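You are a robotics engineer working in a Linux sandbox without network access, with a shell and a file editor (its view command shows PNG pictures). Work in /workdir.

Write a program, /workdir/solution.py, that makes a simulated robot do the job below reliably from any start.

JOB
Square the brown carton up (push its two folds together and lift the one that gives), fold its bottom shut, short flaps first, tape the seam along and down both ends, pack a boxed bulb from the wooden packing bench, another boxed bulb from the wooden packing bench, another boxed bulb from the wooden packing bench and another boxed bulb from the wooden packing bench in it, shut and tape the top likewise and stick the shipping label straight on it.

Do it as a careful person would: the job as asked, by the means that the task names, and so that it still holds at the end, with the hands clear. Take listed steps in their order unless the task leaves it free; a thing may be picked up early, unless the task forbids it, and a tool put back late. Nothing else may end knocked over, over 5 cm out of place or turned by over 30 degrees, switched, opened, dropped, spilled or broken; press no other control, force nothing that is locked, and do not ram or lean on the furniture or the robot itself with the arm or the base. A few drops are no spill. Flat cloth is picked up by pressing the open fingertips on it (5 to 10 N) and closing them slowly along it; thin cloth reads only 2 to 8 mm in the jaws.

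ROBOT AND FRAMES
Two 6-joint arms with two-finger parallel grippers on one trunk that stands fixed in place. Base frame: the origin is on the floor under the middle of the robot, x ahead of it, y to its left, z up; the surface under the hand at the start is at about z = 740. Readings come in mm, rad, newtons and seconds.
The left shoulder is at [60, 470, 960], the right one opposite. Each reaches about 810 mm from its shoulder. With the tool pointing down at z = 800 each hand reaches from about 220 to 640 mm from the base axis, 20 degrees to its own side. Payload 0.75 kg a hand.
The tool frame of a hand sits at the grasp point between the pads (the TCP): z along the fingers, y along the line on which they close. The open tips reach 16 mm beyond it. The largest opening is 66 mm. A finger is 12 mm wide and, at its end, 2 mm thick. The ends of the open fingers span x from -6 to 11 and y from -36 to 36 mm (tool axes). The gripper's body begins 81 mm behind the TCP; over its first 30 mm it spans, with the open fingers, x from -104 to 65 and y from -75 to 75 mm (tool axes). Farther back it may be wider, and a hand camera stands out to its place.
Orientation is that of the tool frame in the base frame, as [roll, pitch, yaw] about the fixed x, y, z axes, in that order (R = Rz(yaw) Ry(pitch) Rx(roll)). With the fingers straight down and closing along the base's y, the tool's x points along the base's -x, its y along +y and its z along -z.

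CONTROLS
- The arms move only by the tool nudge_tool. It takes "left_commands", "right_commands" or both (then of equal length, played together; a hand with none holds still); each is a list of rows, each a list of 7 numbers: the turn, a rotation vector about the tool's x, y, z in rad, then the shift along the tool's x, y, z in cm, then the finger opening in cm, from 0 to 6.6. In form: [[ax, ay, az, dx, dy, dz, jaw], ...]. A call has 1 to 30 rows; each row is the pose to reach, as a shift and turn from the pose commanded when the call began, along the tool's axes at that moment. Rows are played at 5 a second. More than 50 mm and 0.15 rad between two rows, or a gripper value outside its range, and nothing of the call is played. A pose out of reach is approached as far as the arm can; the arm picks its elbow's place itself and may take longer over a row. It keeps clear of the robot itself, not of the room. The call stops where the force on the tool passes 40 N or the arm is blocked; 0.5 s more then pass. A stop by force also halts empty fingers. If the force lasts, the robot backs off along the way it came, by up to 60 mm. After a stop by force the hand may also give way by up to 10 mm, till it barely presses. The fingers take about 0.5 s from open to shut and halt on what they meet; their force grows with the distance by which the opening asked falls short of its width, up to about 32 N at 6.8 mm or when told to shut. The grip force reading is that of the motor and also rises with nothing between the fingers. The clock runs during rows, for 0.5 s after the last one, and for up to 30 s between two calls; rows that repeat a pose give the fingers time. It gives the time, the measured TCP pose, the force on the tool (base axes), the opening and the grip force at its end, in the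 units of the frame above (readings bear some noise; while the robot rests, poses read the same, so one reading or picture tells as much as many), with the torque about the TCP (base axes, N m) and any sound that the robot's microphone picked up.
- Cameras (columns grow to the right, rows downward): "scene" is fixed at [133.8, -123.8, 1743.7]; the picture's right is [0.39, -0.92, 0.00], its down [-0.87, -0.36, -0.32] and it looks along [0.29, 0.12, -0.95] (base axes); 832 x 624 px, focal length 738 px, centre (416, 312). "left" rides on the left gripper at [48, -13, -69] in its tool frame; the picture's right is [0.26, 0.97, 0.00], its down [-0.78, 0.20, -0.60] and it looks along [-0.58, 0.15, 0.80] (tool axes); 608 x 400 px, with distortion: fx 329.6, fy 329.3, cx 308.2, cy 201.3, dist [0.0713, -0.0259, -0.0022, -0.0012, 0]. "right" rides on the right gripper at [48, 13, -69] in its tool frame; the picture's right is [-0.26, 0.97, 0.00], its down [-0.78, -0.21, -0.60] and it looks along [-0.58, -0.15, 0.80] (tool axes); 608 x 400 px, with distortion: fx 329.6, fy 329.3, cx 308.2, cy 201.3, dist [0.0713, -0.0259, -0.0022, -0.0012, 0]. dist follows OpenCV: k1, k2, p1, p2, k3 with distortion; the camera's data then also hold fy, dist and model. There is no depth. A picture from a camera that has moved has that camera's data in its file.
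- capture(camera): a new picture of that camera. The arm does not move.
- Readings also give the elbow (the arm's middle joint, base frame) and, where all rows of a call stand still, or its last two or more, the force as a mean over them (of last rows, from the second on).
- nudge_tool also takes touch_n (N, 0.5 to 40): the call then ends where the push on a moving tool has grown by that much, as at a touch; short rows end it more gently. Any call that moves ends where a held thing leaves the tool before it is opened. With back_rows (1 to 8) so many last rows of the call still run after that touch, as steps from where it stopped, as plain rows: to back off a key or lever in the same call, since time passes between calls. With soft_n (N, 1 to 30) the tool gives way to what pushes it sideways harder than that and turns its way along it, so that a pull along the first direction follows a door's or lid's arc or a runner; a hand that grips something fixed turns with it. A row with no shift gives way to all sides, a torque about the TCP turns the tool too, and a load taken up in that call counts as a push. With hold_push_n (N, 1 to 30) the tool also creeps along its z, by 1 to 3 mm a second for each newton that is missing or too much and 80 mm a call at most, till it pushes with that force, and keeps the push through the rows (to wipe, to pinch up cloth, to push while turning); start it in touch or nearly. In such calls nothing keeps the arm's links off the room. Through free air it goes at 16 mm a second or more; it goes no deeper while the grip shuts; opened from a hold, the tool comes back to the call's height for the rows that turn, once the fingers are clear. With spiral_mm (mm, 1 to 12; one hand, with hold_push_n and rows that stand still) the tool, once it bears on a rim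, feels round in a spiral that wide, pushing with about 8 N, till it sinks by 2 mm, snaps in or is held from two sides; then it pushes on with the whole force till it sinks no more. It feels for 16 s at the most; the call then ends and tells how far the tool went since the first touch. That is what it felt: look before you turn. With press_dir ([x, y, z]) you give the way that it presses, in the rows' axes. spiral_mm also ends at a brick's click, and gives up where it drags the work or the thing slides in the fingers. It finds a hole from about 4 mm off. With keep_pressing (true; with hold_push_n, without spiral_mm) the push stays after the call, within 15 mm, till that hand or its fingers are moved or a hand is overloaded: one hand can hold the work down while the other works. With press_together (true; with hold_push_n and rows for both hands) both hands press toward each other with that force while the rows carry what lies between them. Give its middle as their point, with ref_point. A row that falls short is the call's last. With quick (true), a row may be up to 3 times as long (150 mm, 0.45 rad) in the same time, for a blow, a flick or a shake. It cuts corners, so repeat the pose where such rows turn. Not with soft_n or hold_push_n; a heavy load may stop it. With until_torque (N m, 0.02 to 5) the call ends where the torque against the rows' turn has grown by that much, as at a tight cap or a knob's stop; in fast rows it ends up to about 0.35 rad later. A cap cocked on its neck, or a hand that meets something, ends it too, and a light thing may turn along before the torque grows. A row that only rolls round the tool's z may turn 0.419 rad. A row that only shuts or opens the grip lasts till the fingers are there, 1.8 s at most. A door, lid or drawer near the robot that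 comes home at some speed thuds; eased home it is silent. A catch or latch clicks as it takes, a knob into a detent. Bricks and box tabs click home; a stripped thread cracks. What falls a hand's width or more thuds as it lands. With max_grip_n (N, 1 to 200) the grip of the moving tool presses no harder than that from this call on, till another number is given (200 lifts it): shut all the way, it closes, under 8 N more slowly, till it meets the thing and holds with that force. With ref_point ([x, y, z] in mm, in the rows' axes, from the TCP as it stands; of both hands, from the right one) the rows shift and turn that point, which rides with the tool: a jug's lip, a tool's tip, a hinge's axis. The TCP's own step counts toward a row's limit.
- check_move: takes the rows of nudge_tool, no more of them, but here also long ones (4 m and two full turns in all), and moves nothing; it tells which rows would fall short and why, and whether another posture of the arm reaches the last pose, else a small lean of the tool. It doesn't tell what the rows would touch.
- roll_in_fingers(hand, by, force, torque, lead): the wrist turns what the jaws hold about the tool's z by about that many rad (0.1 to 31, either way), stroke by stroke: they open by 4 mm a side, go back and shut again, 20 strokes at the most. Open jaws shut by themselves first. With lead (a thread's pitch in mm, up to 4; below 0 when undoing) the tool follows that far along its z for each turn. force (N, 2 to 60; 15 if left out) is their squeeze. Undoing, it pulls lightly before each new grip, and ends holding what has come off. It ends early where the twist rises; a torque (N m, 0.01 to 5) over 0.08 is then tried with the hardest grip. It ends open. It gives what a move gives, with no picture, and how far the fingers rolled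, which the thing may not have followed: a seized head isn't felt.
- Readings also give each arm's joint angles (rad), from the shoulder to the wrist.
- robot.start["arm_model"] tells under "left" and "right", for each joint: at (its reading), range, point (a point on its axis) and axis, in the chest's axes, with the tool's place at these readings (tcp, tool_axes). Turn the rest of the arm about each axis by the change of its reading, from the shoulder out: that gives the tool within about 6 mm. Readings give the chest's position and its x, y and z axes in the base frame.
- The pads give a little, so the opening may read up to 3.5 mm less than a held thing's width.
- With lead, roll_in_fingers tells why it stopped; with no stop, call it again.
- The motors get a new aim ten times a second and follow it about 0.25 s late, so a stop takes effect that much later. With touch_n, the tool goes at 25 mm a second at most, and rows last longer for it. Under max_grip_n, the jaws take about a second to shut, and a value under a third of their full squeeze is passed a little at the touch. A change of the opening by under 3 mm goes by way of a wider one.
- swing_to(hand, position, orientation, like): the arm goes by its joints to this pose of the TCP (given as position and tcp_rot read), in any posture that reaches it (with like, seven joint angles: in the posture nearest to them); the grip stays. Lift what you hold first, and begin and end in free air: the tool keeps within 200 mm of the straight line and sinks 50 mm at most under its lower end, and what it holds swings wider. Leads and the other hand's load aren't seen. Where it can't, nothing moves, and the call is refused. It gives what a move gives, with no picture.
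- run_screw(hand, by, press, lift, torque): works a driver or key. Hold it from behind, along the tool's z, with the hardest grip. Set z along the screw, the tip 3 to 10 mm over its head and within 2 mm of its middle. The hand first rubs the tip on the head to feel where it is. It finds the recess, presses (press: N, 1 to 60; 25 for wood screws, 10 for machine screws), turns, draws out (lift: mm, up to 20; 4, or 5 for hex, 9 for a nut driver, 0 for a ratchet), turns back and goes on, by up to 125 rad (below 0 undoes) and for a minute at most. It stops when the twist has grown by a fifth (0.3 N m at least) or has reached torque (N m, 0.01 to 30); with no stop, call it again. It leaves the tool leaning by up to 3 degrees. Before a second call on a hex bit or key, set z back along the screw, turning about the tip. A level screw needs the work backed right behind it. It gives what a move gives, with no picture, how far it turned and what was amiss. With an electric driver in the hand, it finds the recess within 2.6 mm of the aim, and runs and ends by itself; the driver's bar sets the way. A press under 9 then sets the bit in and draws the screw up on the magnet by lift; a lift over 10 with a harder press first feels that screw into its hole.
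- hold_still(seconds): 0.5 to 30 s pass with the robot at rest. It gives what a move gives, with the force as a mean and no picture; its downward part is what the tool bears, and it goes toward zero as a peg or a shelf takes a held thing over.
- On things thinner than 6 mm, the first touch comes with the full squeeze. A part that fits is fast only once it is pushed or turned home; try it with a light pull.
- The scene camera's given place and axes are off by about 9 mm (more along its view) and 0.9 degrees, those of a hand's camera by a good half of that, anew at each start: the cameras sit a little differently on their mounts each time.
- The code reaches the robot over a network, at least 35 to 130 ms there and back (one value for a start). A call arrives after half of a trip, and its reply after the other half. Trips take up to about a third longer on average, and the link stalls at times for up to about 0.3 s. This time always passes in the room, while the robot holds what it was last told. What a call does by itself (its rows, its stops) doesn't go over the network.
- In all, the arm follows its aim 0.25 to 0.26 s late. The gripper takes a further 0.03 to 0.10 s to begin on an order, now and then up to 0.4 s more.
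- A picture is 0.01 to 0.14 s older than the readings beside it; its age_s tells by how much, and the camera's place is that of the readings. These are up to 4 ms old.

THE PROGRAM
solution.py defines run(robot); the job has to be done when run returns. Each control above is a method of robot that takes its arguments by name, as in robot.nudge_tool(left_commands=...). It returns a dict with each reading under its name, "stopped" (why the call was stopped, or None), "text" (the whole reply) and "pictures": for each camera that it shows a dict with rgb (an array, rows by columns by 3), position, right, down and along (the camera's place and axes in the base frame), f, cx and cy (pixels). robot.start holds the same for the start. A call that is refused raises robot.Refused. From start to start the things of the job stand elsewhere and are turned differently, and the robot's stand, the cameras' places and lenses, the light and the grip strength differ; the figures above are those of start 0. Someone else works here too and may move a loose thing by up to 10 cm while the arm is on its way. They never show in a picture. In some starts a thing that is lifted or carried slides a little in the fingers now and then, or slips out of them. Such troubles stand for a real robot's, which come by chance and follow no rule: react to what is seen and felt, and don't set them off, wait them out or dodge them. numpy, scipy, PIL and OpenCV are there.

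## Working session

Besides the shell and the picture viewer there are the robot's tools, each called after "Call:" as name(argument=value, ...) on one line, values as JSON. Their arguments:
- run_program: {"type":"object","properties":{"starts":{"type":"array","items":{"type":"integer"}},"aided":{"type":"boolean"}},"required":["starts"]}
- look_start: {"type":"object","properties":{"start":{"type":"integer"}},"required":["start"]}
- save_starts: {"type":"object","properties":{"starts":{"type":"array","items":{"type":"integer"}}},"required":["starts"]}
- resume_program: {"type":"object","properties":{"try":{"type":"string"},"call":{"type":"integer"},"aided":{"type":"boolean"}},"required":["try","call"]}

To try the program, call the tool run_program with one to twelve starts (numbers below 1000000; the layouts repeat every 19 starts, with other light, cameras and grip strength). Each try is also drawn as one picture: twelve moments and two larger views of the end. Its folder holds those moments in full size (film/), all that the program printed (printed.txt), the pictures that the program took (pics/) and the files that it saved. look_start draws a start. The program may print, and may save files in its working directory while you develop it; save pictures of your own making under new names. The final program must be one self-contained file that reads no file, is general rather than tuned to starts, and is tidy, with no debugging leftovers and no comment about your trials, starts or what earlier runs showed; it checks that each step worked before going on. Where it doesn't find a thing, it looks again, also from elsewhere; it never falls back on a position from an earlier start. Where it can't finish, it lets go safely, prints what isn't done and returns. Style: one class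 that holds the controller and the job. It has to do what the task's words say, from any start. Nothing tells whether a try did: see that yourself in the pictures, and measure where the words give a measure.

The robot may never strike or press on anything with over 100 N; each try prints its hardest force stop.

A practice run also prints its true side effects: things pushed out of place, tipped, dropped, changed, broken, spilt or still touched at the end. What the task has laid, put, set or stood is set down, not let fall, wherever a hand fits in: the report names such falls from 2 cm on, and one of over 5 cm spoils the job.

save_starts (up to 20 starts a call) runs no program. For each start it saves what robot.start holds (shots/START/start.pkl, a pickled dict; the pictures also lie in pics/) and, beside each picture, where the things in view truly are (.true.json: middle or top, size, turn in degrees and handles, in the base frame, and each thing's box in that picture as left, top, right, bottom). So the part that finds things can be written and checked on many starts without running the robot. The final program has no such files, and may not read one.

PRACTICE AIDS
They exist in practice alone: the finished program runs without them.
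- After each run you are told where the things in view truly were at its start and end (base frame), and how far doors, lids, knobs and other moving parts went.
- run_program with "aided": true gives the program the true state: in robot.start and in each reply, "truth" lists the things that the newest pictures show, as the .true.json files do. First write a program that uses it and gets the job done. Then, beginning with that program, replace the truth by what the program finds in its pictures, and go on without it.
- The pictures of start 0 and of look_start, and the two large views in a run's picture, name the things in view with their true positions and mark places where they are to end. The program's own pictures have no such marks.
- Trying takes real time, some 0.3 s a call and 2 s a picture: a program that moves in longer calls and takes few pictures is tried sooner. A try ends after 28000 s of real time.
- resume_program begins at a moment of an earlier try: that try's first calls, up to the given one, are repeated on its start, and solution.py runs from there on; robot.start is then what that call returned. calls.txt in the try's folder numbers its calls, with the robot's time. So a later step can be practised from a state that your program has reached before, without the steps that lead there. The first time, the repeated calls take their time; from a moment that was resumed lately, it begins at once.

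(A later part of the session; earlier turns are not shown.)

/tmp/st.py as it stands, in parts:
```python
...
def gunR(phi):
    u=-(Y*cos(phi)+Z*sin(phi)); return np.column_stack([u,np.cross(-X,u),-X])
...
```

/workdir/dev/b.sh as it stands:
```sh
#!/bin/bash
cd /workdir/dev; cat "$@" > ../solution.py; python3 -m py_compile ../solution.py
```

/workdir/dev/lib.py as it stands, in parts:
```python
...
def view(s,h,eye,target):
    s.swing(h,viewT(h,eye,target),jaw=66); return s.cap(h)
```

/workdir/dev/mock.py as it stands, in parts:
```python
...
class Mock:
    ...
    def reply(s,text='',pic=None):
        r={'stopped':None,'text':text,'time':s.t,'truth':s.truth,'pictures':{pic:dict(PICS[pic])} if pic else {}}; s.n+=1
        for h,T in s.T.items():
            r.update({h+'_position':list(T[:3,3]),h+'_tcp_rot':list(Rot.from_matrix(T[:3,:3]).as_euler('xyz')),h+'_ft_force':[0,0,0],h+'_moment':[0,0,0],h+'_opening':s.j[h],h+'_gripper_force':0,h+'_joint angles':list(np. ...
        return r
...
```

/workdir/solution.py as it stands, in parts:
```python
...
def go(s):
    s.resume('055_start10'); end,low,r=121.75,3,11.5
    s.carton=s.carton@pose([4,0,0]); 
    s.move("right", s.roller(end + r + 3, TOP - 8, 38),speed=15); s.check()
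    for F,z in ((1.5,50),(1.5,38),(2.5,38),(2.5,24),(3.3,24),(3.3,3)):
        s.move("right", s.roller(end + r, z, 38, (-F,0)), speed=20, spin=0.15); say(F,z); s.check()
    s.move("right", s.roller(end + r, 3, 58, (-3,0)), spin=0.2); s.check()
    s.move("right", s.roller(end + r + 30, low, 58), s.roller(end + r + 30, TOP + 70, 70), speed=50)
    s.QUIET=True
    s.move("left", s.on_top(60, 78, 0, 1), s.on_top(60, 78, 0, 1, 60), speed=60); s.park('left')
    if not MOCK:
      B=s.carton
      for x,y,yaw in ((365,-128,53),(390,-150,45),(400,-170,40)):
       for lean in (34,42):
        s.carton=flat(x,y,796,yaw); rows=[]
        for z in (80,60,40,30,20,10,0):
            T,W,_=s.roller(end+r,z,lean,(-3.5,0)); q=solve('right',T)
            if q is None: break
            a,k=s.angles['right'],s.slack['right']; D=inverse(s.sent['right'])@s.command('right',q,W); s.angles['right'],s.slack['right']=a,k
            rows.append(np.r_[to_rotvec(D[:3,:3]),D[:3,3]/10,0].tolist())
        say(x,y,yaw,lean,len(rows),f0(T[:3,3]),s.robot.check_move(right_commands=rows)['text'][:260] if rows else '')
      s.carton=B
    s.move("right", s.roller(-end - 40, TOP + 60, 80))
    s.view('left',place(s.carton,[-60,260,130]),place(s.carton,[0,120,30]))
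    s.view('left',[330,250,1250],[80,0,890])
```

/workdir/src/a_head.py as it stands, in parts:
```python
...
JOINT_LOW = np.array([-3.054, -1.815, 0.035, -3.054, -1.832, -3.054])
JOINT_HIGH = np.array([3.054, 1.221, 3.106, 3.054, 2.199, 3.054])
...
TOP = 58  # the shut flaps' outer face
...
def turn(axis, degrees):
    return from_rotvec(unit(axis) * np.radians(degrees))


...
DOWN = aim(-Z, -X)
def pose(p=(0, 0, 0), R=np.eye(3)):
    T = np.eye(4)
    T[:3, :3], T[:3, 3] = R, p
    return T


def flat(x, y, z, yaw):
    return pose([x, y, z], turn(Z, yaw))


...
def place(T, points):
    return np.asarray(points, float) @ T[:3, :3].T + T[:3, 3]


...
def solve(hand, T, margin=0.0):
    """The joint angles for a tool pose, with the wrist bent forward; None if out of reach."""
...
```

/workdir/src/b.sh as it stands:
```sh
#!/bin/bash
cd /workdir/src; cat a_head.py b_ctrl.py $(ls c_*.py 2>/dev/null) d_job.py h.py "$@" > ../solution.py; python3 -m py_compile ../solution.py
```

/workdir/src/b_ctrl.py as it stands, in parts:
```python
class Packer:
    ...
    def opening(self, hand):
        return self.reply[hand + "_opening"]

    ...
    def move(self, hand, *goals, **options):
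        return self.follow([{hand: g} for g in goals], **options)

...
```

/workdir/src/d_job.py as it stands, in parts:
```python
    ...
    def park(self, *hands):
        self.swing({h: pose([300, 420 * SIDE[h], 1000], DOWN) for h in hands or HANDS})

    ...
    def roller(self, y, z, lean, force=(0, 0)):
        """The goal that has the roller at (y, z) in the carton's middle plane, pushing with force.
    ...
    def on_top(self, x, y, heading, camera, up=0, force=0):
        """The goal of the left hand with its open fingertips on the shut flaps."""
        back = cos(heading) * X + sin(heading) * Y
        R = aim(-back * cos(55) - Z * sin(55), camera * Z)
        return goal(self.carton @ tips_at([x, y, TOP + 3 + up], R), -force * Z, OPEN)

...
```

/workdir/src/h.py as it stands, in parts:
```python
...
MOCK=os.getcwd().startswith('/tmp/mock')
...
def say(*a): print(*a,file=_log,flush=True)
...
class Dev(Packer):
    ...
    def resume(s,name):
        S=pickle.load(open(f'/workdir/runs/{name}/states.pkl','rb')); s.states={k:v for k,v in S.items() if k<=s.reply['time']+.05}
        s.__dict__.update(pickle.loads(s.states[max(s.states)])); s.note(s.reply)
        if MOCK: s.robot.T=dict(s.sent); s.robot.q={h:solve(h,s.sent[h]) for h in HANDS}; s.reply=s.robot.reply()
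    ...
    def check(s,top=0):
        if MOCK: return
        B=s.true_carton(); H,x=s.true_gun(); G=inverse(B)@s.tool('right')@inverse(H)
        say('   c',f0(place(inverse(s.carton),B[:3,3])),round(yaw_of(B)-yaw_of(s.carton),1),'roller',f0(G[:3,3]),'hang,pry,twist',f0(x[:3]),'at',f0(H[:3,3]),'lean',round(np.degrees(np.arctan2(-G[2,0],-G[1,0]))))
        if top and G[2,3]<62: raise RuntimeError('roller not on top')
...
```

Call:
resume_program(try="055_start10", call=174, aided=true)

```text
start 10: the program ran to its end; ended at 384 s after 30 calls; force stops 0; side effects: tape gun is still touched; picture: runs/056_start10/film.png
truly, at the start (base frame, mm): brown carton middle [390.0, -40.0, 742.0], turned -90.0 degrees; boxed bulb middle [467.0, 173.0, 764.0], turned 148.0 degrees; brown carton inside top [340.0, -40.0, 823.0], turned -90.0 degrees; boxed bulb middle [309.0, 265.0, 764.0], turned -4.0 degrees; boxed bulb middle [435.0, 264.0, 764.0], turned 5.0 degrees; boxed bulb middle [303.0, 170.0, 764.0], turned 3.0 degrees; shipping label middle [575.0, 215.0, 815.0], turned -90.0 degrees; brown carton left bottom flap middle [298.0, 0.0, 748.0], turned to 0.0 degrees (shut 90.0, open 0.0); brown carton front bottom flap middle [294.0, -40.0, 742.0], turned to 0.0 degrees (shut 90.0, open 0.0); label feeder middle [601.0, 215.0, 777.0], turned -90.0 degrees; brown carton left wall middle [390.0, 0.0, 748.0], turned to 2.0 degrees (shut 90.0, open 0.0); brown carton back bottom flap middle [294.0, -200.0, 751.0], turned to 0.0 degrees (shut 90.0, open 0.0); brown carton back wall middle [390.0, -200.0, 751.0], turned to 178.0 degrees (shut 90.0, open 0.0); brown carton left top flap middle [482.0, 0.0, 748.0], turned to 0.0 degrees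 (shut 90.0, open 0.0); brown carton front top flap middle [486.0, -40.0, 742.0], turned to 0.0 degrees (shut 90.0, open 0.0); brown carton back top flap middle [486.0, -200.0, 751.0], turned to 0.0 degrees (shut 90.0, open 0.0)
truly, at the end (base frame, mm): brown carton middle [318.0, -193.0, 876.0], turned -37.0 degrees; boxed bulb middle [275.0, 376.0, 764.0], turned 88.0 degrees; brown carton inside top [367.0, -127.0, 926.0], turned -37.0 degrees; boxed bulb middle [420.0, 376.0, 764.0], turned 89.0 degrees; boxed bulb middle [491.0, 377.0, 764.0], turned -94.0 degrees; boxed bulb middle [348.0, 374.0, 764.0], turned 89.0 degrees; shipping label middle [575.0, 215.0, 815.0], turned -90.0 degrees; red tape gun middle [515.0, -239.0, 1135.0], turned -50.0 degrees; brown carton right bottom flap middle [432.0, -176.0, 928.0], turned to 90.0 degrees (shut 90.0, open 0.0); brown carton back bottom flap middle [392.0, -94.0, 932.0], turned to 90.3 degrees (shut 90.0, open 0.0); brown carton front bottom flap middle [342.0, -160.0, 932.0], turned to 90.1 degrees (shut 90.0, open 0.0); brown carton right wall middle [465.0, -200.0, 876.0], turned to 89.9 degrees (shut 90.0, open 0.0); brown carton left bottom flap middle [302.0, -79.0, 928.0], turned to 90.0 degrees (shut 90.0, open 0.0); brown carton back wall middle [416.0, -62.0, 876.0], turned to 90.1 degrees (shut 90.0, open 0.0); brown carton left wall middle [270.0, -54.0, 876.0], turned to 89.9 degrees (shut 90.0, open 0.0); carton leaflet middle [643.0, -90.0, 873.0], turned -90.0 degrees
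truly, parts that move: brown carton left bottom flap turns from 90 (shut) to 0 (open) degrees: 0 at the start, 0 to 90 on the way, 90 at the end; brown carton front bottom flap turns from 90 (shut) to 0 (open) degrees: 0 at the start, 0 to 90.3 on the way, 90.1 at the end; brown carton left wall turns from 90 (shut) to 0 (open) degrees: 2 at the start, 2 to 89.9 on the way, 89.9 at the end; brown carton back bottom flap turns from 90 (shut) to 0 (open) degrees: 0 at the start, 0 to 90.3 on the way, 90.3 at the end; brown carton back wall turns from 90 (shut) to 0 (open) degrees: 178 at the start, 90.1 to 178 on the way, 90.1 at the end; brown carton left top flap turns from 90 (shut) to 0 (open) degrees: 0 at the start, 0 to 1 on the way, 0.9 at the end; brown carton front top flap turns from 90 (shut) to 0 (open) degrees: 0 at the start, -1.1 to 0 on the way, -0.2 at the end; brown carton back top flap turns from 90 (shut) to 0 (open) degrees: 0 at the start, 0 to 0 on the way, 0 at the end
```

```bash
cd /workdir; cut -c1-330 runs/056_start10/log.txt | grep -v "T: "; python3 dev/m.py last 2 1 - left
```

```text
t349.6 go:549 r [162 44 1074] e[0 0 4] F[0 -3 -5] j21.8
   c [-4 0 0] 0.2 roller [-1 135 50] hang,pry,twist [48 0 0] at [-195 33 -12] lean 39
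t350.6 go:551 r [163 43 1073] e[-2 1 3] F[-3 2 -4] j22.4
1.5 50
   c [-4 0 0] 0.2 roller [-2 135 48] hang,pry,twist [48 2 0] at [-196 32 -12] lean 39
t352.0 go:551 r [163 43 1062] e[-1 1 4] F[-1 2 -3] j22.4
1.5 38
   c [-4 0 0] 0.2 roller [-1 134 37] hang,pry,twist [48 2 0] at [-196 32 -12] lean 39
t353.0 go:551 r [164 42 1062] e[0 1 4] F[-2 1 -2] j22.8
2.5 38
   c [-4 0 0] 0.2 roller [0 135 34] hang,pry,twist [48 4 0] at [-197 32 -12] lean 40
t354.6 go:551 r [164 43 1048] e[0 1 4] F[-2 2 -2] j22.8
2.5 24
   c [-4 0 0] 0.2 roller [0 135 22] hang,pry,twist [48 4 -1] at [-196 32 -12] lean 40
t355.7 go:551 r [165 42 1046] e[0 1 2] F[-2 -1 -4] j23.5
3.3 24
   c [-4 0 0] 0.2 roller [-2 136 18] hang,pry,twist [48 6 0] at [-197 32 -12] lean 41
t357.7 go:551 r [165 41 1027] e[1 -1 4] F[-3 3 -3] j23.5
3.3 3
   c [-4 0 0] 0.2 roller [0 134 -2] hang,pry,twist [48 6 0] at [-197 32 -12] lean 41
t360.3 go:552 r [204 11 1062] e[-6 4 3] F[-4 8 0] j23.5
   >> heard: snap
   c [-4 0 0] 0.2 roller [0 145 0] hang,pry,twist [48 7 0] at [-196 32 -12] lean 61
t364.9 go:553 r [219 3 1192] e[2 2 -3] F[1 0 -6] j23.5
365 -128 53 34 7 [151 43 930] every row is in reach
365 -128 53 42 7 [168 31 949] every row is in reach
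390 -150 45 34 7 [202 50 930] every row is in reach
390 -150 45 42 7 [217 35 949] every row is in reach
400 -170 40 34 7 [231 45 930] every row is in reach
400 -170 40 42 7 [243 30 949] every row is in reach
(1216, 400)
```

View /tmp/m.png

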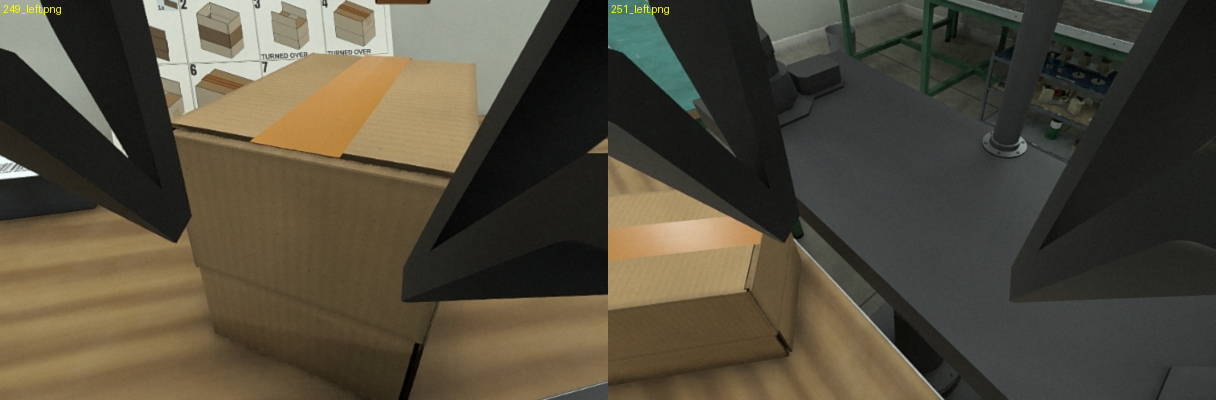

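```bash
cd /workdir/src; cat > t1.py <<'EOF'
def go(s):
    s.resume('055_start10'); end,low,r=121.75,3,11.5
    s.carton=s.carton@pose([3,0,0]); s.QUIET=True
    s.move("right", s.roller(end + r + 3, TOP - 6, 36),speed=15); F=2.6
    for z in (54,42,30,18,6):
        s.move("right", s.roller(end + r, z, 36, (-F,0)), speed=20, spin=0.15)
        for k in range(5):
            if z<54 or s.heard or MOCK: break
            F+=.5; s.heard=[]; s.move("right", s.roller(end + r, z, 36, (-F,0)), speed=20, spin=0.15); say('F',F,s.opening('right'),s.reply['right_ft_force'])
        say(F,z,s.opening('right'),s.reply['right_ft_force']); s.check()
    s.move("right", s.roller(end + r, 3, 58, (-3,0)), spin=0.2); s.check()
    s.move("right", s.roller(end + r + 30, low, 58), s.roller(end + r + 30, TOP + 70, 70), speed=50)
    s.move("left", s.on_top(60, 78, 0, 1), s.on_top(60, 78, 0, 1, 60), speed=60); s.park('left')
    s.move("right", s.roller(-end - 40, TOP + 60, 80))
    s.view('left',place(s.carton,[-60,260,130]),place(s.carton,[0,120,30]))
EOF
sed -i 's/s.QUIET=True$/s.QUIET=True; s.heard=[]/' t1.py; ./b.sh t1.py;  python3 ../dev/mock.py @348.1 | cut -c1-150 | tail -1
```

```text
mock done 14 calls 28 s
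```

Call:
resume_program(try="055_start10", call=174, aided=true)

```text
start 10: the program ran to its end; ended at 381 s after 22 calls; force stops 0; side effects: tape gun is still touched; picture: runs/057_start10/film.png
truly, at the start (base frame, mm): brown carton middle [390.0, -40.0, 742.0], turned -90.0 degrees; boxed bulb middle [467.0, 173.0, 764.0], turned 148.0 degrees; brown carton inside top [340.0, -40.0, 823.0], turned -90.0 degrees; boxed bulb middle [309.0, 265.0, 764.0], turned -4.0 degrees; boxed bulb middle [435.0, 264.0, 764.0], turned 5.0 degrees; boxed bulb middle [303.0, 170.0, 764.0], turned 3.0 degrees; shipping label middle [575.0, 215.0, 815.0], turned -90.0 degrees; brown carton left bottom flap middle [298.0, 0.0, 748.0], turned to 0.0 degrees (shut 90.0, open 0.0); brown carton front bottom flap middle [294.0, -40.0, 742.0], turned to 0.0 degrees (shut 90.0, open 0.0); label feeder middle [601.0, 215.0, 777.0], turned -90.0 degrees; brown carton left wall middle [390.0, 0.0, 748.0], turned to 2.0 degrees (shut 90.0, open 0.0); brown carton back bottom flap middle [294.0, -200.0, 751.0], turned to 0.0 degrees (shut 90.0, open 0.0); brown carton back wall middle [390.0, -200.0, 751.0], turned to 178.0 degrees (shut 90.0, open 0.0); brown carton left top flap middle [482.0, 0.0, 748.0], turned to 0.0 degrees (shut 90.0, open 0.0); brown carton front top flap middle [486.0, -40.0, 742.0], turned to 0.0 degrees (shut 90.0, open 0.0); brown carton back top flap middle [486.0, -200.0, 751.0], turned to 0.0 degrees (shut 90.0, open 0.0)
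truly, at the end (base frame, mm): brown carton middle [318.0, -191.0, 876.0], turned -37.0 degrees; boxed bulb middle [275.0, 376.0, 764.0], turned 88.0 degrees; brown carton inside top [367.0, -126.0, 926.0], turned -37.0 degrees; boxed bulb middle [420.0, 376.0, 764.0], turned 89.0 degrees; boxed bulb middle [491.0, 377.0, 764.0], turned -94.0 degrees; boxed bulb middle [348.0, 374.0, 764.0], turned 89.0 degrees; shipping label middle [575.0, 215.0, 815.0], turned -90.0 degrees; red tape gun middle [513.0, -240.0, 1136.0], turned -59.0 degrees; brown carton left wall middle [270.0, -53.0, 876.0], turned to 89.9 degrees (shut 90.0, open 0.0); brown carton left bottom flap middle [303.0, -77.0, 928.0], turned to 90.0 degrees (shut 90.0, open 0.0); brown carton left top flap middle [271.0, -53.0, 784.0], turned to 0.9 degrees (shut 90.0, open 0.0); brown carton front bottom flap middle [343.0, -159.0, 932.0], turned to 90.1 degrees (shut 90.0, open 0.0); brown carton back bottom flap middle [392.0, -93.0, 932.0], turned to 90.3 degrees (shut 90.0, open 0.0); brown carton back wall middle [417.0, -60.0, 876.0], turned to 90.1 degrees (shut 90.0, open 0.0); brown carton front top flap middle [318.0, -191.0, 780.0], turned to -0.3 degrees (shut 90.0, open 0.0); brown carton right bottom flap middle [432.0, -175.0, 928.0], turned to 90.0 degrees (shut 90.0, open 0.0)
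truly, parts that move: brown carton left bottom flap turns from 90 (shut) to 0 (open) degrees: 0 at the start, 0 to 90 on the way, 90 at the end; brown carton front bottom flap turns from 90 (shut) to 0 (open) degrees: 0 at the start, 0 to 90.2 on the way, 90.1 at the end; brown carton left wall turns from 90 (shut) to 0 (open) degrees: 2 at the start, 2 to 89.9 on the way, 89.9 at the end; brown carton back bottom flap turns from 90 (shut) to 0 (open) degrees: 0 at the start, 0 to 90.3 on the way, 90.3 at the end; brown carton back wall turns from 90 (shut) to 0 (open) degrees: 178 at the start, 90.1 to 178 on the way, 90.1 at the end; brown carton left top flap turns from 90 (shut) to 0 (open) degrees: 0 at the start, 0 to 0.9 on the way, 0.9 at the end; brown carton front top flap turns from 90 (shut) to 0 (open) degrees: 0 at the start, -0.3 to 0 on the way, -0.3 at the end; brown carton back top flap turns from 90 (shut) to 0 (open) degrees: 0 at the start, 0 to 0 on the way, 0 at the end
```

```bash
cd /workdir; cut -c1-330 runs/057_start10/log.txt | grep -v "T: "; python3 dev/m.py last 2 .7 - left
```

```text
F 3.1 23.1 [-2.4, 0.8, -3.5]
F 3.6 23.5 [-2.6, 0.4, -2.3]
   >> heard: rip
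F 4.1 23.8 [-3.1, -0.8, -3.8]
4.1 54 23.8 [-3.1, -0.8, -3.8]
   c [-3 0 0] 0.2 roller [-6 136 48] hang,pry,twist [47 7 -3] at [-197 32 -12] lean 39
4.1 42 23.8 [-2.9, 2.4, -2.5]
   c [-3 0 0] 0.2 roller [-7 137 36] hang,pry,twist [46 8 -4] at [-197 32 -12] lean 39
4.1 30 23.8 [-2.3, 1.1, -3.1]
   c [-3 0 0] 0.2 roller [-6 135 25] hang,pry,twist [46 7 -4] at [-197 32 -12] lean 39
4.1 18 23.8 [-3.0, 3.0, -3.7]
   c [-3 0 0] 0.2 roller [-5 137 11] hang,pry,twist [46 8 -4] at [-197 32 -12] lean 40
4.1 6 23.8 [-3.5, 2.8, -1.8]
   c [-3 0 0] 0.2 roller [-6 135 1] hang,pry,twist [46 7 -4] at [-197 32 -12] lean 39
   >> heard: snap
   c [-3 0 0] 0.2 roller [-5 148 -1] hang,pry,twist [46 7 -4] at [-196 32 -13] lean 62
(425, 280)
```

View /tmp/m.png

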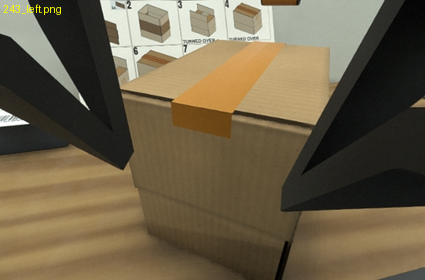

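```bash
cd /workdir/src; cat > /tmp/st2.py <<'EOF'
exec(open('/tmp/st.py').read().split("for back,flip")[0])
PATH=((-160,5,98),(-134,50,98),(-134,62,80),(-50,70,80),(40,70,80),(128,70,76),(137,58,56),(137,58,38),(134,3,36),(134,3,56),(165,40,58))
JOINT_LOW[5]=-9; JOINT_HIGH[5]=9
H=pose([-195,34,-5],turn(Y,-64)@DOWN)
for st in ((365,-128,53),(400,-128,53),(385,-150,35),(385,-200,25),(385,-100,70)):
  for z in (876,796):
    B=flat(st[0],st[1],z,st[2]); Q=[solve('right',B@pose([0,a,b],gunR(p))@H) for a,b,p in PATH]
    print(st,z)
    for j in (2,3,4,5): print('   q%d'%j,np.array([q[j] if q is not None else np.nan for q in Q]))
EOF
python3 /tmp/st2.py | head -32; grep -h "j2[2-9]\.\|j3[0-9]\." ../runs/04[0-8]_start10/log.txt | head -30
```

```text
(365, -128, 53) 876
   q2 [1.06 0.96 1.19 1.26 1.27 1.15 1.   0.82 0.99 1.22 0.98]
   q3 [ 0.38  0.36  0.01 -0.09 -0.2  -0.37 -0.73 -0.99 -0.98 -0.73 -0.7 ]
   q4 [1.4  1.51 1.31 1.32 1.35 1.46 1.65 1.82 1.73 1.5  1.64]
   q5 [ 2.51  2.6   2.74  2.95 -3.09 -2.85 -2.73 -2.77 -2.61 -2.61 -2.68]
(365, -128, 53) 796
   q2 [1.32 1.28 1.49 1.56 1.57 1.46 1.28 1.06 1.14 1.42 1.26]
   q3 [ 0.41  0.38  0.01 -0.1  -0.22 -0.4  -0.73 -0.95 -0.97 -0.76 -0.71]
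   q4 [1.15 1.24 1.03 1.05 1.08 1.2  1.44 1.67 1.61 1.32 1.43]
   q5 [ 2.41  2.5   2.74  2.98 -3.03 -2.74 -2.55 -2.55 -2.44 -2.44 -2.51]
(400, -128, 53) 876
   q2 [0.79 0.66 1.01 1.13 1.17 1.09 0.99 0.85 1.03 1.21 0.98]
   q3 [ 0.38  0.37  0.03 -0.06 -0.17 -0.34 -0.72 -0.99 -0.99 -0.73 -0.7 ]
   q4 [1.5  1.63 1.36 1.35 1.36 1.45 1.6  1.75 1.67 1.45 1.59]
   q5 [ 2.54  2.63  2.7   2.89  3.11 -2.93 -2.79 -2.79 -2.64 -2.66 -2.74]
(400, -128, 53) 796
   q2 [1.11 1.07 1.34 1.44 1.48 1.41 1.28 1.09 1.17 1.41 1.26]
   q3 [ 0.4   0.38  0.03 -0.07 -0.18 -0.37 -0.73 -0.97 -0.99 -0.76 -0.71]
   q4 [1.24 1.32 1.07 1.07 1.09 1.19 1.4  1.61 1.55 1.27 1.39]
   q5 [ 2.42  2.51  2.69  2.91 -3.12 -2.83 -2.61 -2.58 -2.46 -2.49 -2.56]
(385, -150, 35) 876
   q2 [1.42 1.3  1.34 1.29 1.17 0.83  nan  nan  nan 0.64  nan]
   q3 [ 0.32  0.29 -0.13 -0.23 -0.32 -0.45   nan   nan   nan -0.75   nan]
   q4 [1.22 1.34 1.29 1.36 1.45 1.65  nan  nan  nan 1.79  nan]
   q5 [ 2.68  2.79  3.03 -3.03 -2.82 -2.68   nan   nan   nan -2.63   nan]
(385, -150, 35) 796
   q2 [1.64 1.57 1.62 1.58 1.48 1.21 0.75  nan  nan 0.96 0.66]
   q3 [ 0.37  0.32 -0.15 -0.25 -0.34 -0.46 -0.74   nan   nan -0.73 -0.71]
   q4 [0.98 1.08 1.02 1.1  1.18 1.37 1.73  nan  nan 1.58 1.74]
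   q5 [ 2.58  2.7   3.08 -2.96 -2.73 -2.54 -2.57   nan   nan -2.44 -2.54]
(385, -200, 25) 876
   q2 [1.63 1.51 1.51 1.43 1.29 0.93  nan  nan  nan 0.67  nan]
t272.6 r p[389 -219 1114] e[-0 -4 2] F[2 -0 2] j22.1
t275.4 r p[388 -163 1114] e[-1 -7 2] F[-2 -3 0] j22.1
t281.5 r p[396 -247 1058] e[1 -18 -9] F[-2 -4 -5] j22.4
t284.3 r p[395 -318 1068] e[0 -3 -9] F[3 1 -4] j22.4
t287.1 r p[393 -312 1132] e[-2 -7 -10] F[-2 -1 -6] j22.4
t290.3 r p[392 -224 1135] e[-3 -8 -7] F[-3 -1 -6] j22.4
t292.7 r p[396 -219 1107] e[1 -4 0] F[3 -0 4] j22.4
t295.4 r p[394 -162 1108] e[-1 -7 2] F[-3 -2 -1] j22.4
t272.6 r p[402 -219 1109] e[0 -4 2] F[2 -0 4] j22.4
t276.0 r p[400 -142 1110] e[-2 -6 3] F[-2 -2 -2] j22.4
t263.4 r p[398 -264 1042] e[-0 -14 -9] F[-2 -5 -5] j22.8
t264.3 r p[398 -264 1043] e[2 -19 -11] F[-2 -7 -5] j23.1
t265.9 r p[398 -262 1060] e[2 -15 -18] F[1 -5 -6] j23.5
t267.6 r p[396 -262 1082] e[-0 -13 -20] F[1 -4 -6] j23.5
t269.1 r p[397 -267 1091] e[-4 -6 -7] F[-3 -2 -6] j23.1
t272.4 r p[407 -210 1096] e[9 -27 -10] F[-2 -10 -5] j25.5
t281.6 r p[396 -75 1087] e[-1 -8 -5] F[-2 -2 -5] j22.8
t283.7 r p[396 -37 1080] e[-1 -9 -7] F[-2 -5 -5] j22.8
t286.9 r p[404 24 1107] e[1 -7 -7] F[-3 -5 -6] j22.8
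t288.2 r p[404 26 1088] e[2 -5 -9] F[2 2 -2] j22.8
t289.6 r p[405 27 1071] e[2 -5 -11] F[2 2 -2] j22.8
t262.1 r p[402 -269 1042] e[2 -19 -10] F[-3 -6 -6] j22.4
t264.0 r p[401 -263 1069] e[2 -14 -18] F[1 -4 -6] j22.8
t265.9 r p[401 -263 1102] e[2 -11 -19] F[1 -3 -6] j22.8
t267.5 r p[400 -264 1127] e[-2 -4 -17] F[-1 -0 -6] j22.8
t268.9 r p[400 -250 1135] e[-4 -8 -8] F[-2 -2 -6] j22.8
t270.9 r p[408 -257 1115] e[4 -15 11] F[1 -8 6] j22.1
t273.6 r p[422 -225 1130] e[22 -41 20] F[-0 -15 12] j23.5
t276.6 r p[416 -140 1110] e[17 -27 2] F[2 -8 1] j28.6
t261.7 r p[400 -272 1041] e[1 -19 -10] F[-3 -7 -5] j22.1
```

```bash
cd /workdir; ls; ls src dev; cat src/a_head.py src/b_ctrl.py
```

```text
__pycache__
dev
pics
runs
shots
solution.py
src
start0
dev:
b.sh
e1.py
e10.py
e11.py
e2.py
e3.py
e4.py
e5.py
e6.py
e7.py
e8.py
e9.py
fitarm.py
fitcam.py
fitkp.py
fitmodel.py
kin.py
layouts.py
lib.py
m.py
mock.py
mont.py
vis.py

src:
a_head.py
b.sh
b_ctrl.py
d_job.py
h.py
t1.py
"""Set up a folding carton with two arms, pack four boxed bulbs, tape it and label it.

Lengths are in mm, forces in N. Poses are 4 x 4 matrices in the base frame. Joint angles are
in rad, other angles in degrees.
"""
import cv2
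import numpy as np
from scipy.ndimage import map_coordinates, maximum_filter
from scipy.optimize import least_squares
from scipy.spatial.transform import Rotation

X, Y, Z = np.eye(3)
HANDS = ("left", "right")
SIDE = {"left": 1, "right": -1}

# The arms: links, joint ranges, and how the soft joints give way.
LINKS = np.array([[0, 0, 0], [59.55, 0, 300], [0, 0, 200], [0, 0, 100], [0, 0, 104.7], [0, 0, 95]])
JOINT_LOW = np.array([-3.054, -1.815, 0.035, -3.054, -1.832, -3.054])
JOINT_HIGH = np.array([3.054, 1.221, 3.106, 3.054, 2.199, 3.054])
STIFFNESS = np.array([68, 265, 200, 36, 65, 12.0])  # N m / rad
FRICTION = np.array([3, 11, 7.5, 4, 4, 3]) / 1000  # rad by which a joint trails its aim
SAG = np.array([0, 15, 12, 80, 25, 0]) / 1000  # rad for each m of gravity's lever
FINGERTIP = 16
OPEN = 66

# The things. A carton's frame lies in the middle of its walls: y along the seam, z up.
BENCH = 740
HALF = np.array([80, 120, 56])
FLAP = 80
CARD = 3.5
BULB = np.array([44, 24, 24])
GUN_WEIGHT = 3.7
GUN_MASS_CENTRE = np.array([-105, 50, 0])  # from the roller: x to the nose, y to the roll's side
ROLLER_RADIUS = 11.5
GUN_HANG = 47
GRIP_GIVE = 6  # degrees for each N m
TOP = 58  # the shut flaps' outer face
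TAPE_LEG = 55

# Forces.
SQUEEZE = 8
WALL_PRESS = 5
TOP_PRESS = 8
TAPE_PULL = 1


def unit(v):
    return np.asarray(v, float) / np.linalg.norm(v)


def sin(degrees):
    return np.sin(np.radians(degrees))


def cos(degrees):
    return np.cos(np.radians(degrees))


def from_rotvec(v):
    return cv2.Rodrigues(np.asarray(v, float))[0]


def to_rotvec(R):
    return Rotation.from_matrix(R).as_rotvec()


def turn(axis, degrees):
    return from_rotvec(unit(axis) * np.radians(degrees))


def aim(z, x):
    """The rotation with this z axis and its x axis as near to x as can be."""
    z = unit(z)
    x = unit(x - z * (x @ z))
    return np.column_stack([x, np.cross(z, x), z])


DOWN = aim(-Z, -X)


def pose(p=(0, 0, 0), R=np.eye(3)):
    T = np.eye(4)
    T[:3, :3], T[:3, 3] = R, p
    return T


def flat(x, y, z, yaw):
    return pose([x, y, z], turn(Z, yaw))


def yaw_of(T):
    return np.degrees(np.arctan2(-T[0, 1], T[1, 1]))


def wrap(angle, period=360):
    return (angle + period / 2) % period - period / 2


def inverse(T):
    return pose(-T[:3, :3].T @ T[:3, 3], T[:3, :3].T)


def place(T, points):
    return np.asarray(points, float) @ T[:3, :3].T + T[:3, 3]


def shifted(T, by):
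    return pose(T[:3, 3] + by, T[:3, :3])


def apart(A, B):
    """Distance and angle (rad) between two poses."""
    return np.linalg.norm(A[:3, 3] - B[:3, 3]), np.linalg.norm(to_rotvec(A[:3, :3].T @ B[:3, :3]))


def blend(A, B, t):
    R = A[:3, :3] @ from_rotvec(to_rotvec(A[:3, :3].T @ B[:3, :3]) * t)
    return pose(A[:3, 3] + (B[:3, 3] - A[:3, 3]) * t, R)


def tips_at(point, R):
    """The tool pose that has the middle of the fingertips at this point."""
    return pose(np.asarray(point, float) - FINGERTIP * R[:, 2], R)


def goal(T, force=(0, 0, 0), jaw=None, point=None):
    """A tool pose, the force that the tool exerts there (at point, else the TCP), and the jaw."""
    lever = np.zeros(3) if point is None else (point - T[:3, 3]) / 1000
    return T, np.r_[force, np.cross(lever, force)], jaw


def forward(hand, q):
    """The tool pose at these joint angles, and each joint's place and axis."""
    roll = -SIDE[hand] * Z
    T = pose([60, 470 * SIDE[hand], 960])
    points, axes = [], []
    for angle, axis, link in zip(q, (roll, Y, Y, roll, Y, roll), LINKS):
        points.append(T[:3, 3])
        axes.append(T[:3, :3] @ axis)
        R = from_rotvec(axis * angle)
        T = T @ pose(R @ link, R)
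    return T, np.array(points), np.array(axes)


def solve(hand, T, margin=0.0):
    """The joint angles for a tool pose, with the wrist bent forward; None if out of reach."""
    side = SIDE[hand]
    wrist = T[:3, 3] - LINKS[4:, 2].sum() * T[:3, 2] - [60, 470 * side, 960]
    upper, fore, crank = np.linalg.norm(LINKS[1]), 300, np.arctan2(LINKS[1, 0], LINKS[1, 2])
    bend = (wrist @ wrist - upper ** 2 - fore ** 2) / (2 * upper * fore)
    if abs(bend) > 1:
        return None
    bend, heading = np.arccos(bend), np.arctan2(wrist[1], wrist[0])
    lift = np.arctan2(np.hypot(*wrist[:2]), wrist[2]) - crank
    lift -= np.arctan2(fore * np.sin(bend), upper + fore * np.cos(bend))
    M = (from_rotvec(Z * heading) @ from_rotvec(Y * (lift + bend + crank))).T @ T[:3, :3]
    q = np.array([-side * heading, lift, bend + crank, -side * np.arctan2(M[1, 2], M[0, 2]),
                  np.arccos(np.clip(M[2, 2], -1, 1)), -side * np.arctan2(M[2, 1], -M[2, 0])])
    fits = (q > JOINT_LOW + margin).all() and (q < JOINT_HIGH - margin).all()
    return q if fits and bend > 2 * margin and q[4] > margin else None


def gun_grasp(hang):
    """The tool's pose in the gun's frame when the nose hangs down from the fingers by this angle."""
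    return pose([-184, 34, -2], turn(Y, -hang) @ aim(-Z, X))


class Packer:
    """The controller of both arms and the job."""

    def __init__(self, robot):
        self.robot = robot
        self.reply = robot.start
        self.offset = {h: np.zeros(6) for h in HANDS}  # true minus read joint angles
        self.mount = {c: np.eye(4) for c in (*HANDS, "scene")}  # each camera's true place on its mount
        self.slack = {h: np.zeros(6) for h in HANDS}  # the side from which friction holds each joint
        self.load = {h: None for h in HANDS}  # weight and centre of what a hand carries
        self.jaw = {h: OPEN for h in HANDS}
        self.sent, self.target, self.angles = {}, {}, {}
        self.heard = []

    # ------------------------------------------------------------------ the arms

    def read_pose(self, hand):
        R = Rotation.from_euler("xyz", self.reply[hand + "_tcp_rot"]).as_matrix()
        return pose(self.reply[hand + "_position"], R)

    def read_angles(self, hand):
        q = solve(hand, self.read_pose(hand))
        return np.delete(self.reply[hand + "_joint angles"], 2) if q is None else q

    def tool(self, hand):
        """Where the tool truly is."""
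        return forward(hand, self.read_angles(hand) + self.offset[hand])[0]

    def aimed(self, hand):
        return self.target[hand][0]

    def opening(self, hand):
        return self.reply[hand + "_opening"]

    def synchronise(self, hand):
        """Command the pose in which the arm stands, so that the commanded pose is known again."""
        q = self.read_angles(hand) + self.offset[hand]
        self.angles[hand], self.slack[hand] = q, np.zeros(6)
        self.target[hand] = goal(forward(hand, q)[0])
        self.sent[hand] = T = self.command(hand, q, np.zeros(6))
        self.reply = self.robot.swing_to(
            hand=hand, position=T[:3, 3].tolist(), like=list(self.reply[hand + "_joint angles"]),
            orientation=Rotation.from_matrix(T[:3, :3]).as_euler("xyz").tolist())

    def command(self, hand, q, wrench):
        """The pose to command so that the soft joints come to q and the tool exerts the wrench."""
        T, points, axes = forward(hand, q)
        if self.load[hand] is not None:
            weight, centre = self.load[hand]
            wrench = wrench + goal(T, weight * Z, point=place(T, centre))[1]
        torque = np.cross(axes, T[:3, 3] - points) @ wrench[:3] / 1000 + axes @ wrench[3:]
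        lever = np.zeros(6)
        for mass, joints in ((points[2], 2), (points[4], 4), (place(T, -100 * Z), 6)):
            lever[:joints] += (np.cross(mass - points, -Z) * axes).sum(1)[:joints] / 1000
        self.slack[hand] = np.clip(self.slack[hand] + (q - self.angles[hand]) / 0.004, -1, 1)
        self.angles[hand] = q
        lead = torque / STIFFNESS + FRICTION * self.slack[hand] - SAG * lever
        return forward(hand, q - self.offset[hand] + lead)[0]

    def play(self, steps, **options):
        """Play steps, each a goal for every moving hand, five a second. False if they were stopped."""
        hands = list(steps[0])
        angles = [{h: solve(h, step[h][0]) for h in hands} for step in steps]
        if any(q is None for step in angles for q in step.values()):
            raise RuntimeError("a pose is out of reach")
        rows, last = [], self.sent
        for step, q in zip(steps, angles):
            poses = {h: self.command(h, q[h], step[h][1]) for h in hands}
            self.target.update(step)
            self.jaw.update({h: step[h][2] for h in hands if step[h][2] is not None})
            count = int(max(max(np.divide(apart(last[h], poses[h]), (48, 0.145))) for h in hands)) + 1
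            rows += [{h: (blend(last[h], poses[h], (k + 1) / count), self.jaw[h]) for h in hands}
                     for k in range(count)]
            last = poses
        for first in range(0, len(rows), 30):
            if not self.send(rows[first:first + 30], options):
                for hand in hands:
                    self.synchronise(hand)
                return False
        return True

    def send(self, rows, options):
        commands = {}
        for hand in rows[0]:
            steps = [(inverse(self.sent[hand]) @ row[hand][0], row[hand][1]) for row in rows]
            commands[hand + "_commands"] = [
                np.r_[to_rotvec(D[:3, :3]), D[:3, 3] / 10, jaw / 10].tolist() for D, jaw in steps]
            self.sent[hand] = rows[-1][hand][0]
        self.reply = self.robot.nudge_tool(**commands, **options)
        self.heard += [line for line in self.reply["text"].splitlines() if "heard: " in line]
        return not self.reply["stopped"] and "hand out of reach" not in self.reply["text"]

    def follow(self, waypoints, speed=170, spin=0.55, **options):
        """Go in straight lines through waypoints, each a pose or goal for every moving hand."""
        steps, last = [], self.target
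        for waypoint in waypoints:
            goals = {h: g if isinstance(g, tuple) else goal(g) for h, g in waypoint.items()}
            seconds = max(max(*np.divide(apart(last[h][0], g[0]), (speed, spin)),
                              np.linalg.norm(g[1][:3] - last[h][1][:3]) / 15) for h, g in goals.items())
            count = max(1, int(np.ceil(seconds * 5)))
            steps += [{h: (blend(last[h][0], T, t), last[h][1] + (wrench - last[h][1]) * t, jaw)
                       for h, (T, wrench, jaw) in goals.items()} for t in np.arange(1, count + 1) / count]
            last = goals
        return self.play(steps, **options)

    def move(self, hand, *goals, **options):
        return self.follow([{hand: g} for g in goals], **options)

    def together(self, *makers, **options):
        """Move both hands; each maker gives the next goal of a hand."""
        return self.follow([{h: make(h) for h in HANDS} for make in makers], **options)

    def swing(self, poses, jaw=None):
        """Take hands to their poses joint by joint, through free air."""
        ends = {h: solve(h, T) for h, T in poses.items()}
        if any(q is None for q in ends.values()):
            raise RuntimeError("a pose is out of reach")
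        count = max(2, int(max(np.abs(q - self.angles[h]).max() for h, q in ends.items()) / 0.15))
        return self.follow([{h: goal(forward(h, self.angles[h] + (q - self.angles[h]) * t)[0], jaw=jaw)
                             for h, q in ends.items()} for t in np.arange(1, count + 1) / count],
                           speed=230, spin=0.7)

    def grip(self, hand, jaw, force=200):
        self.play([{hand: (*self.target[hand][:2], jaw)}] * 3, max_grip_n=force)
        return self.opening(hand)

    def wait(self, seconds):
        self.reply = self.robot.hold_still(seconds=seconds)
```

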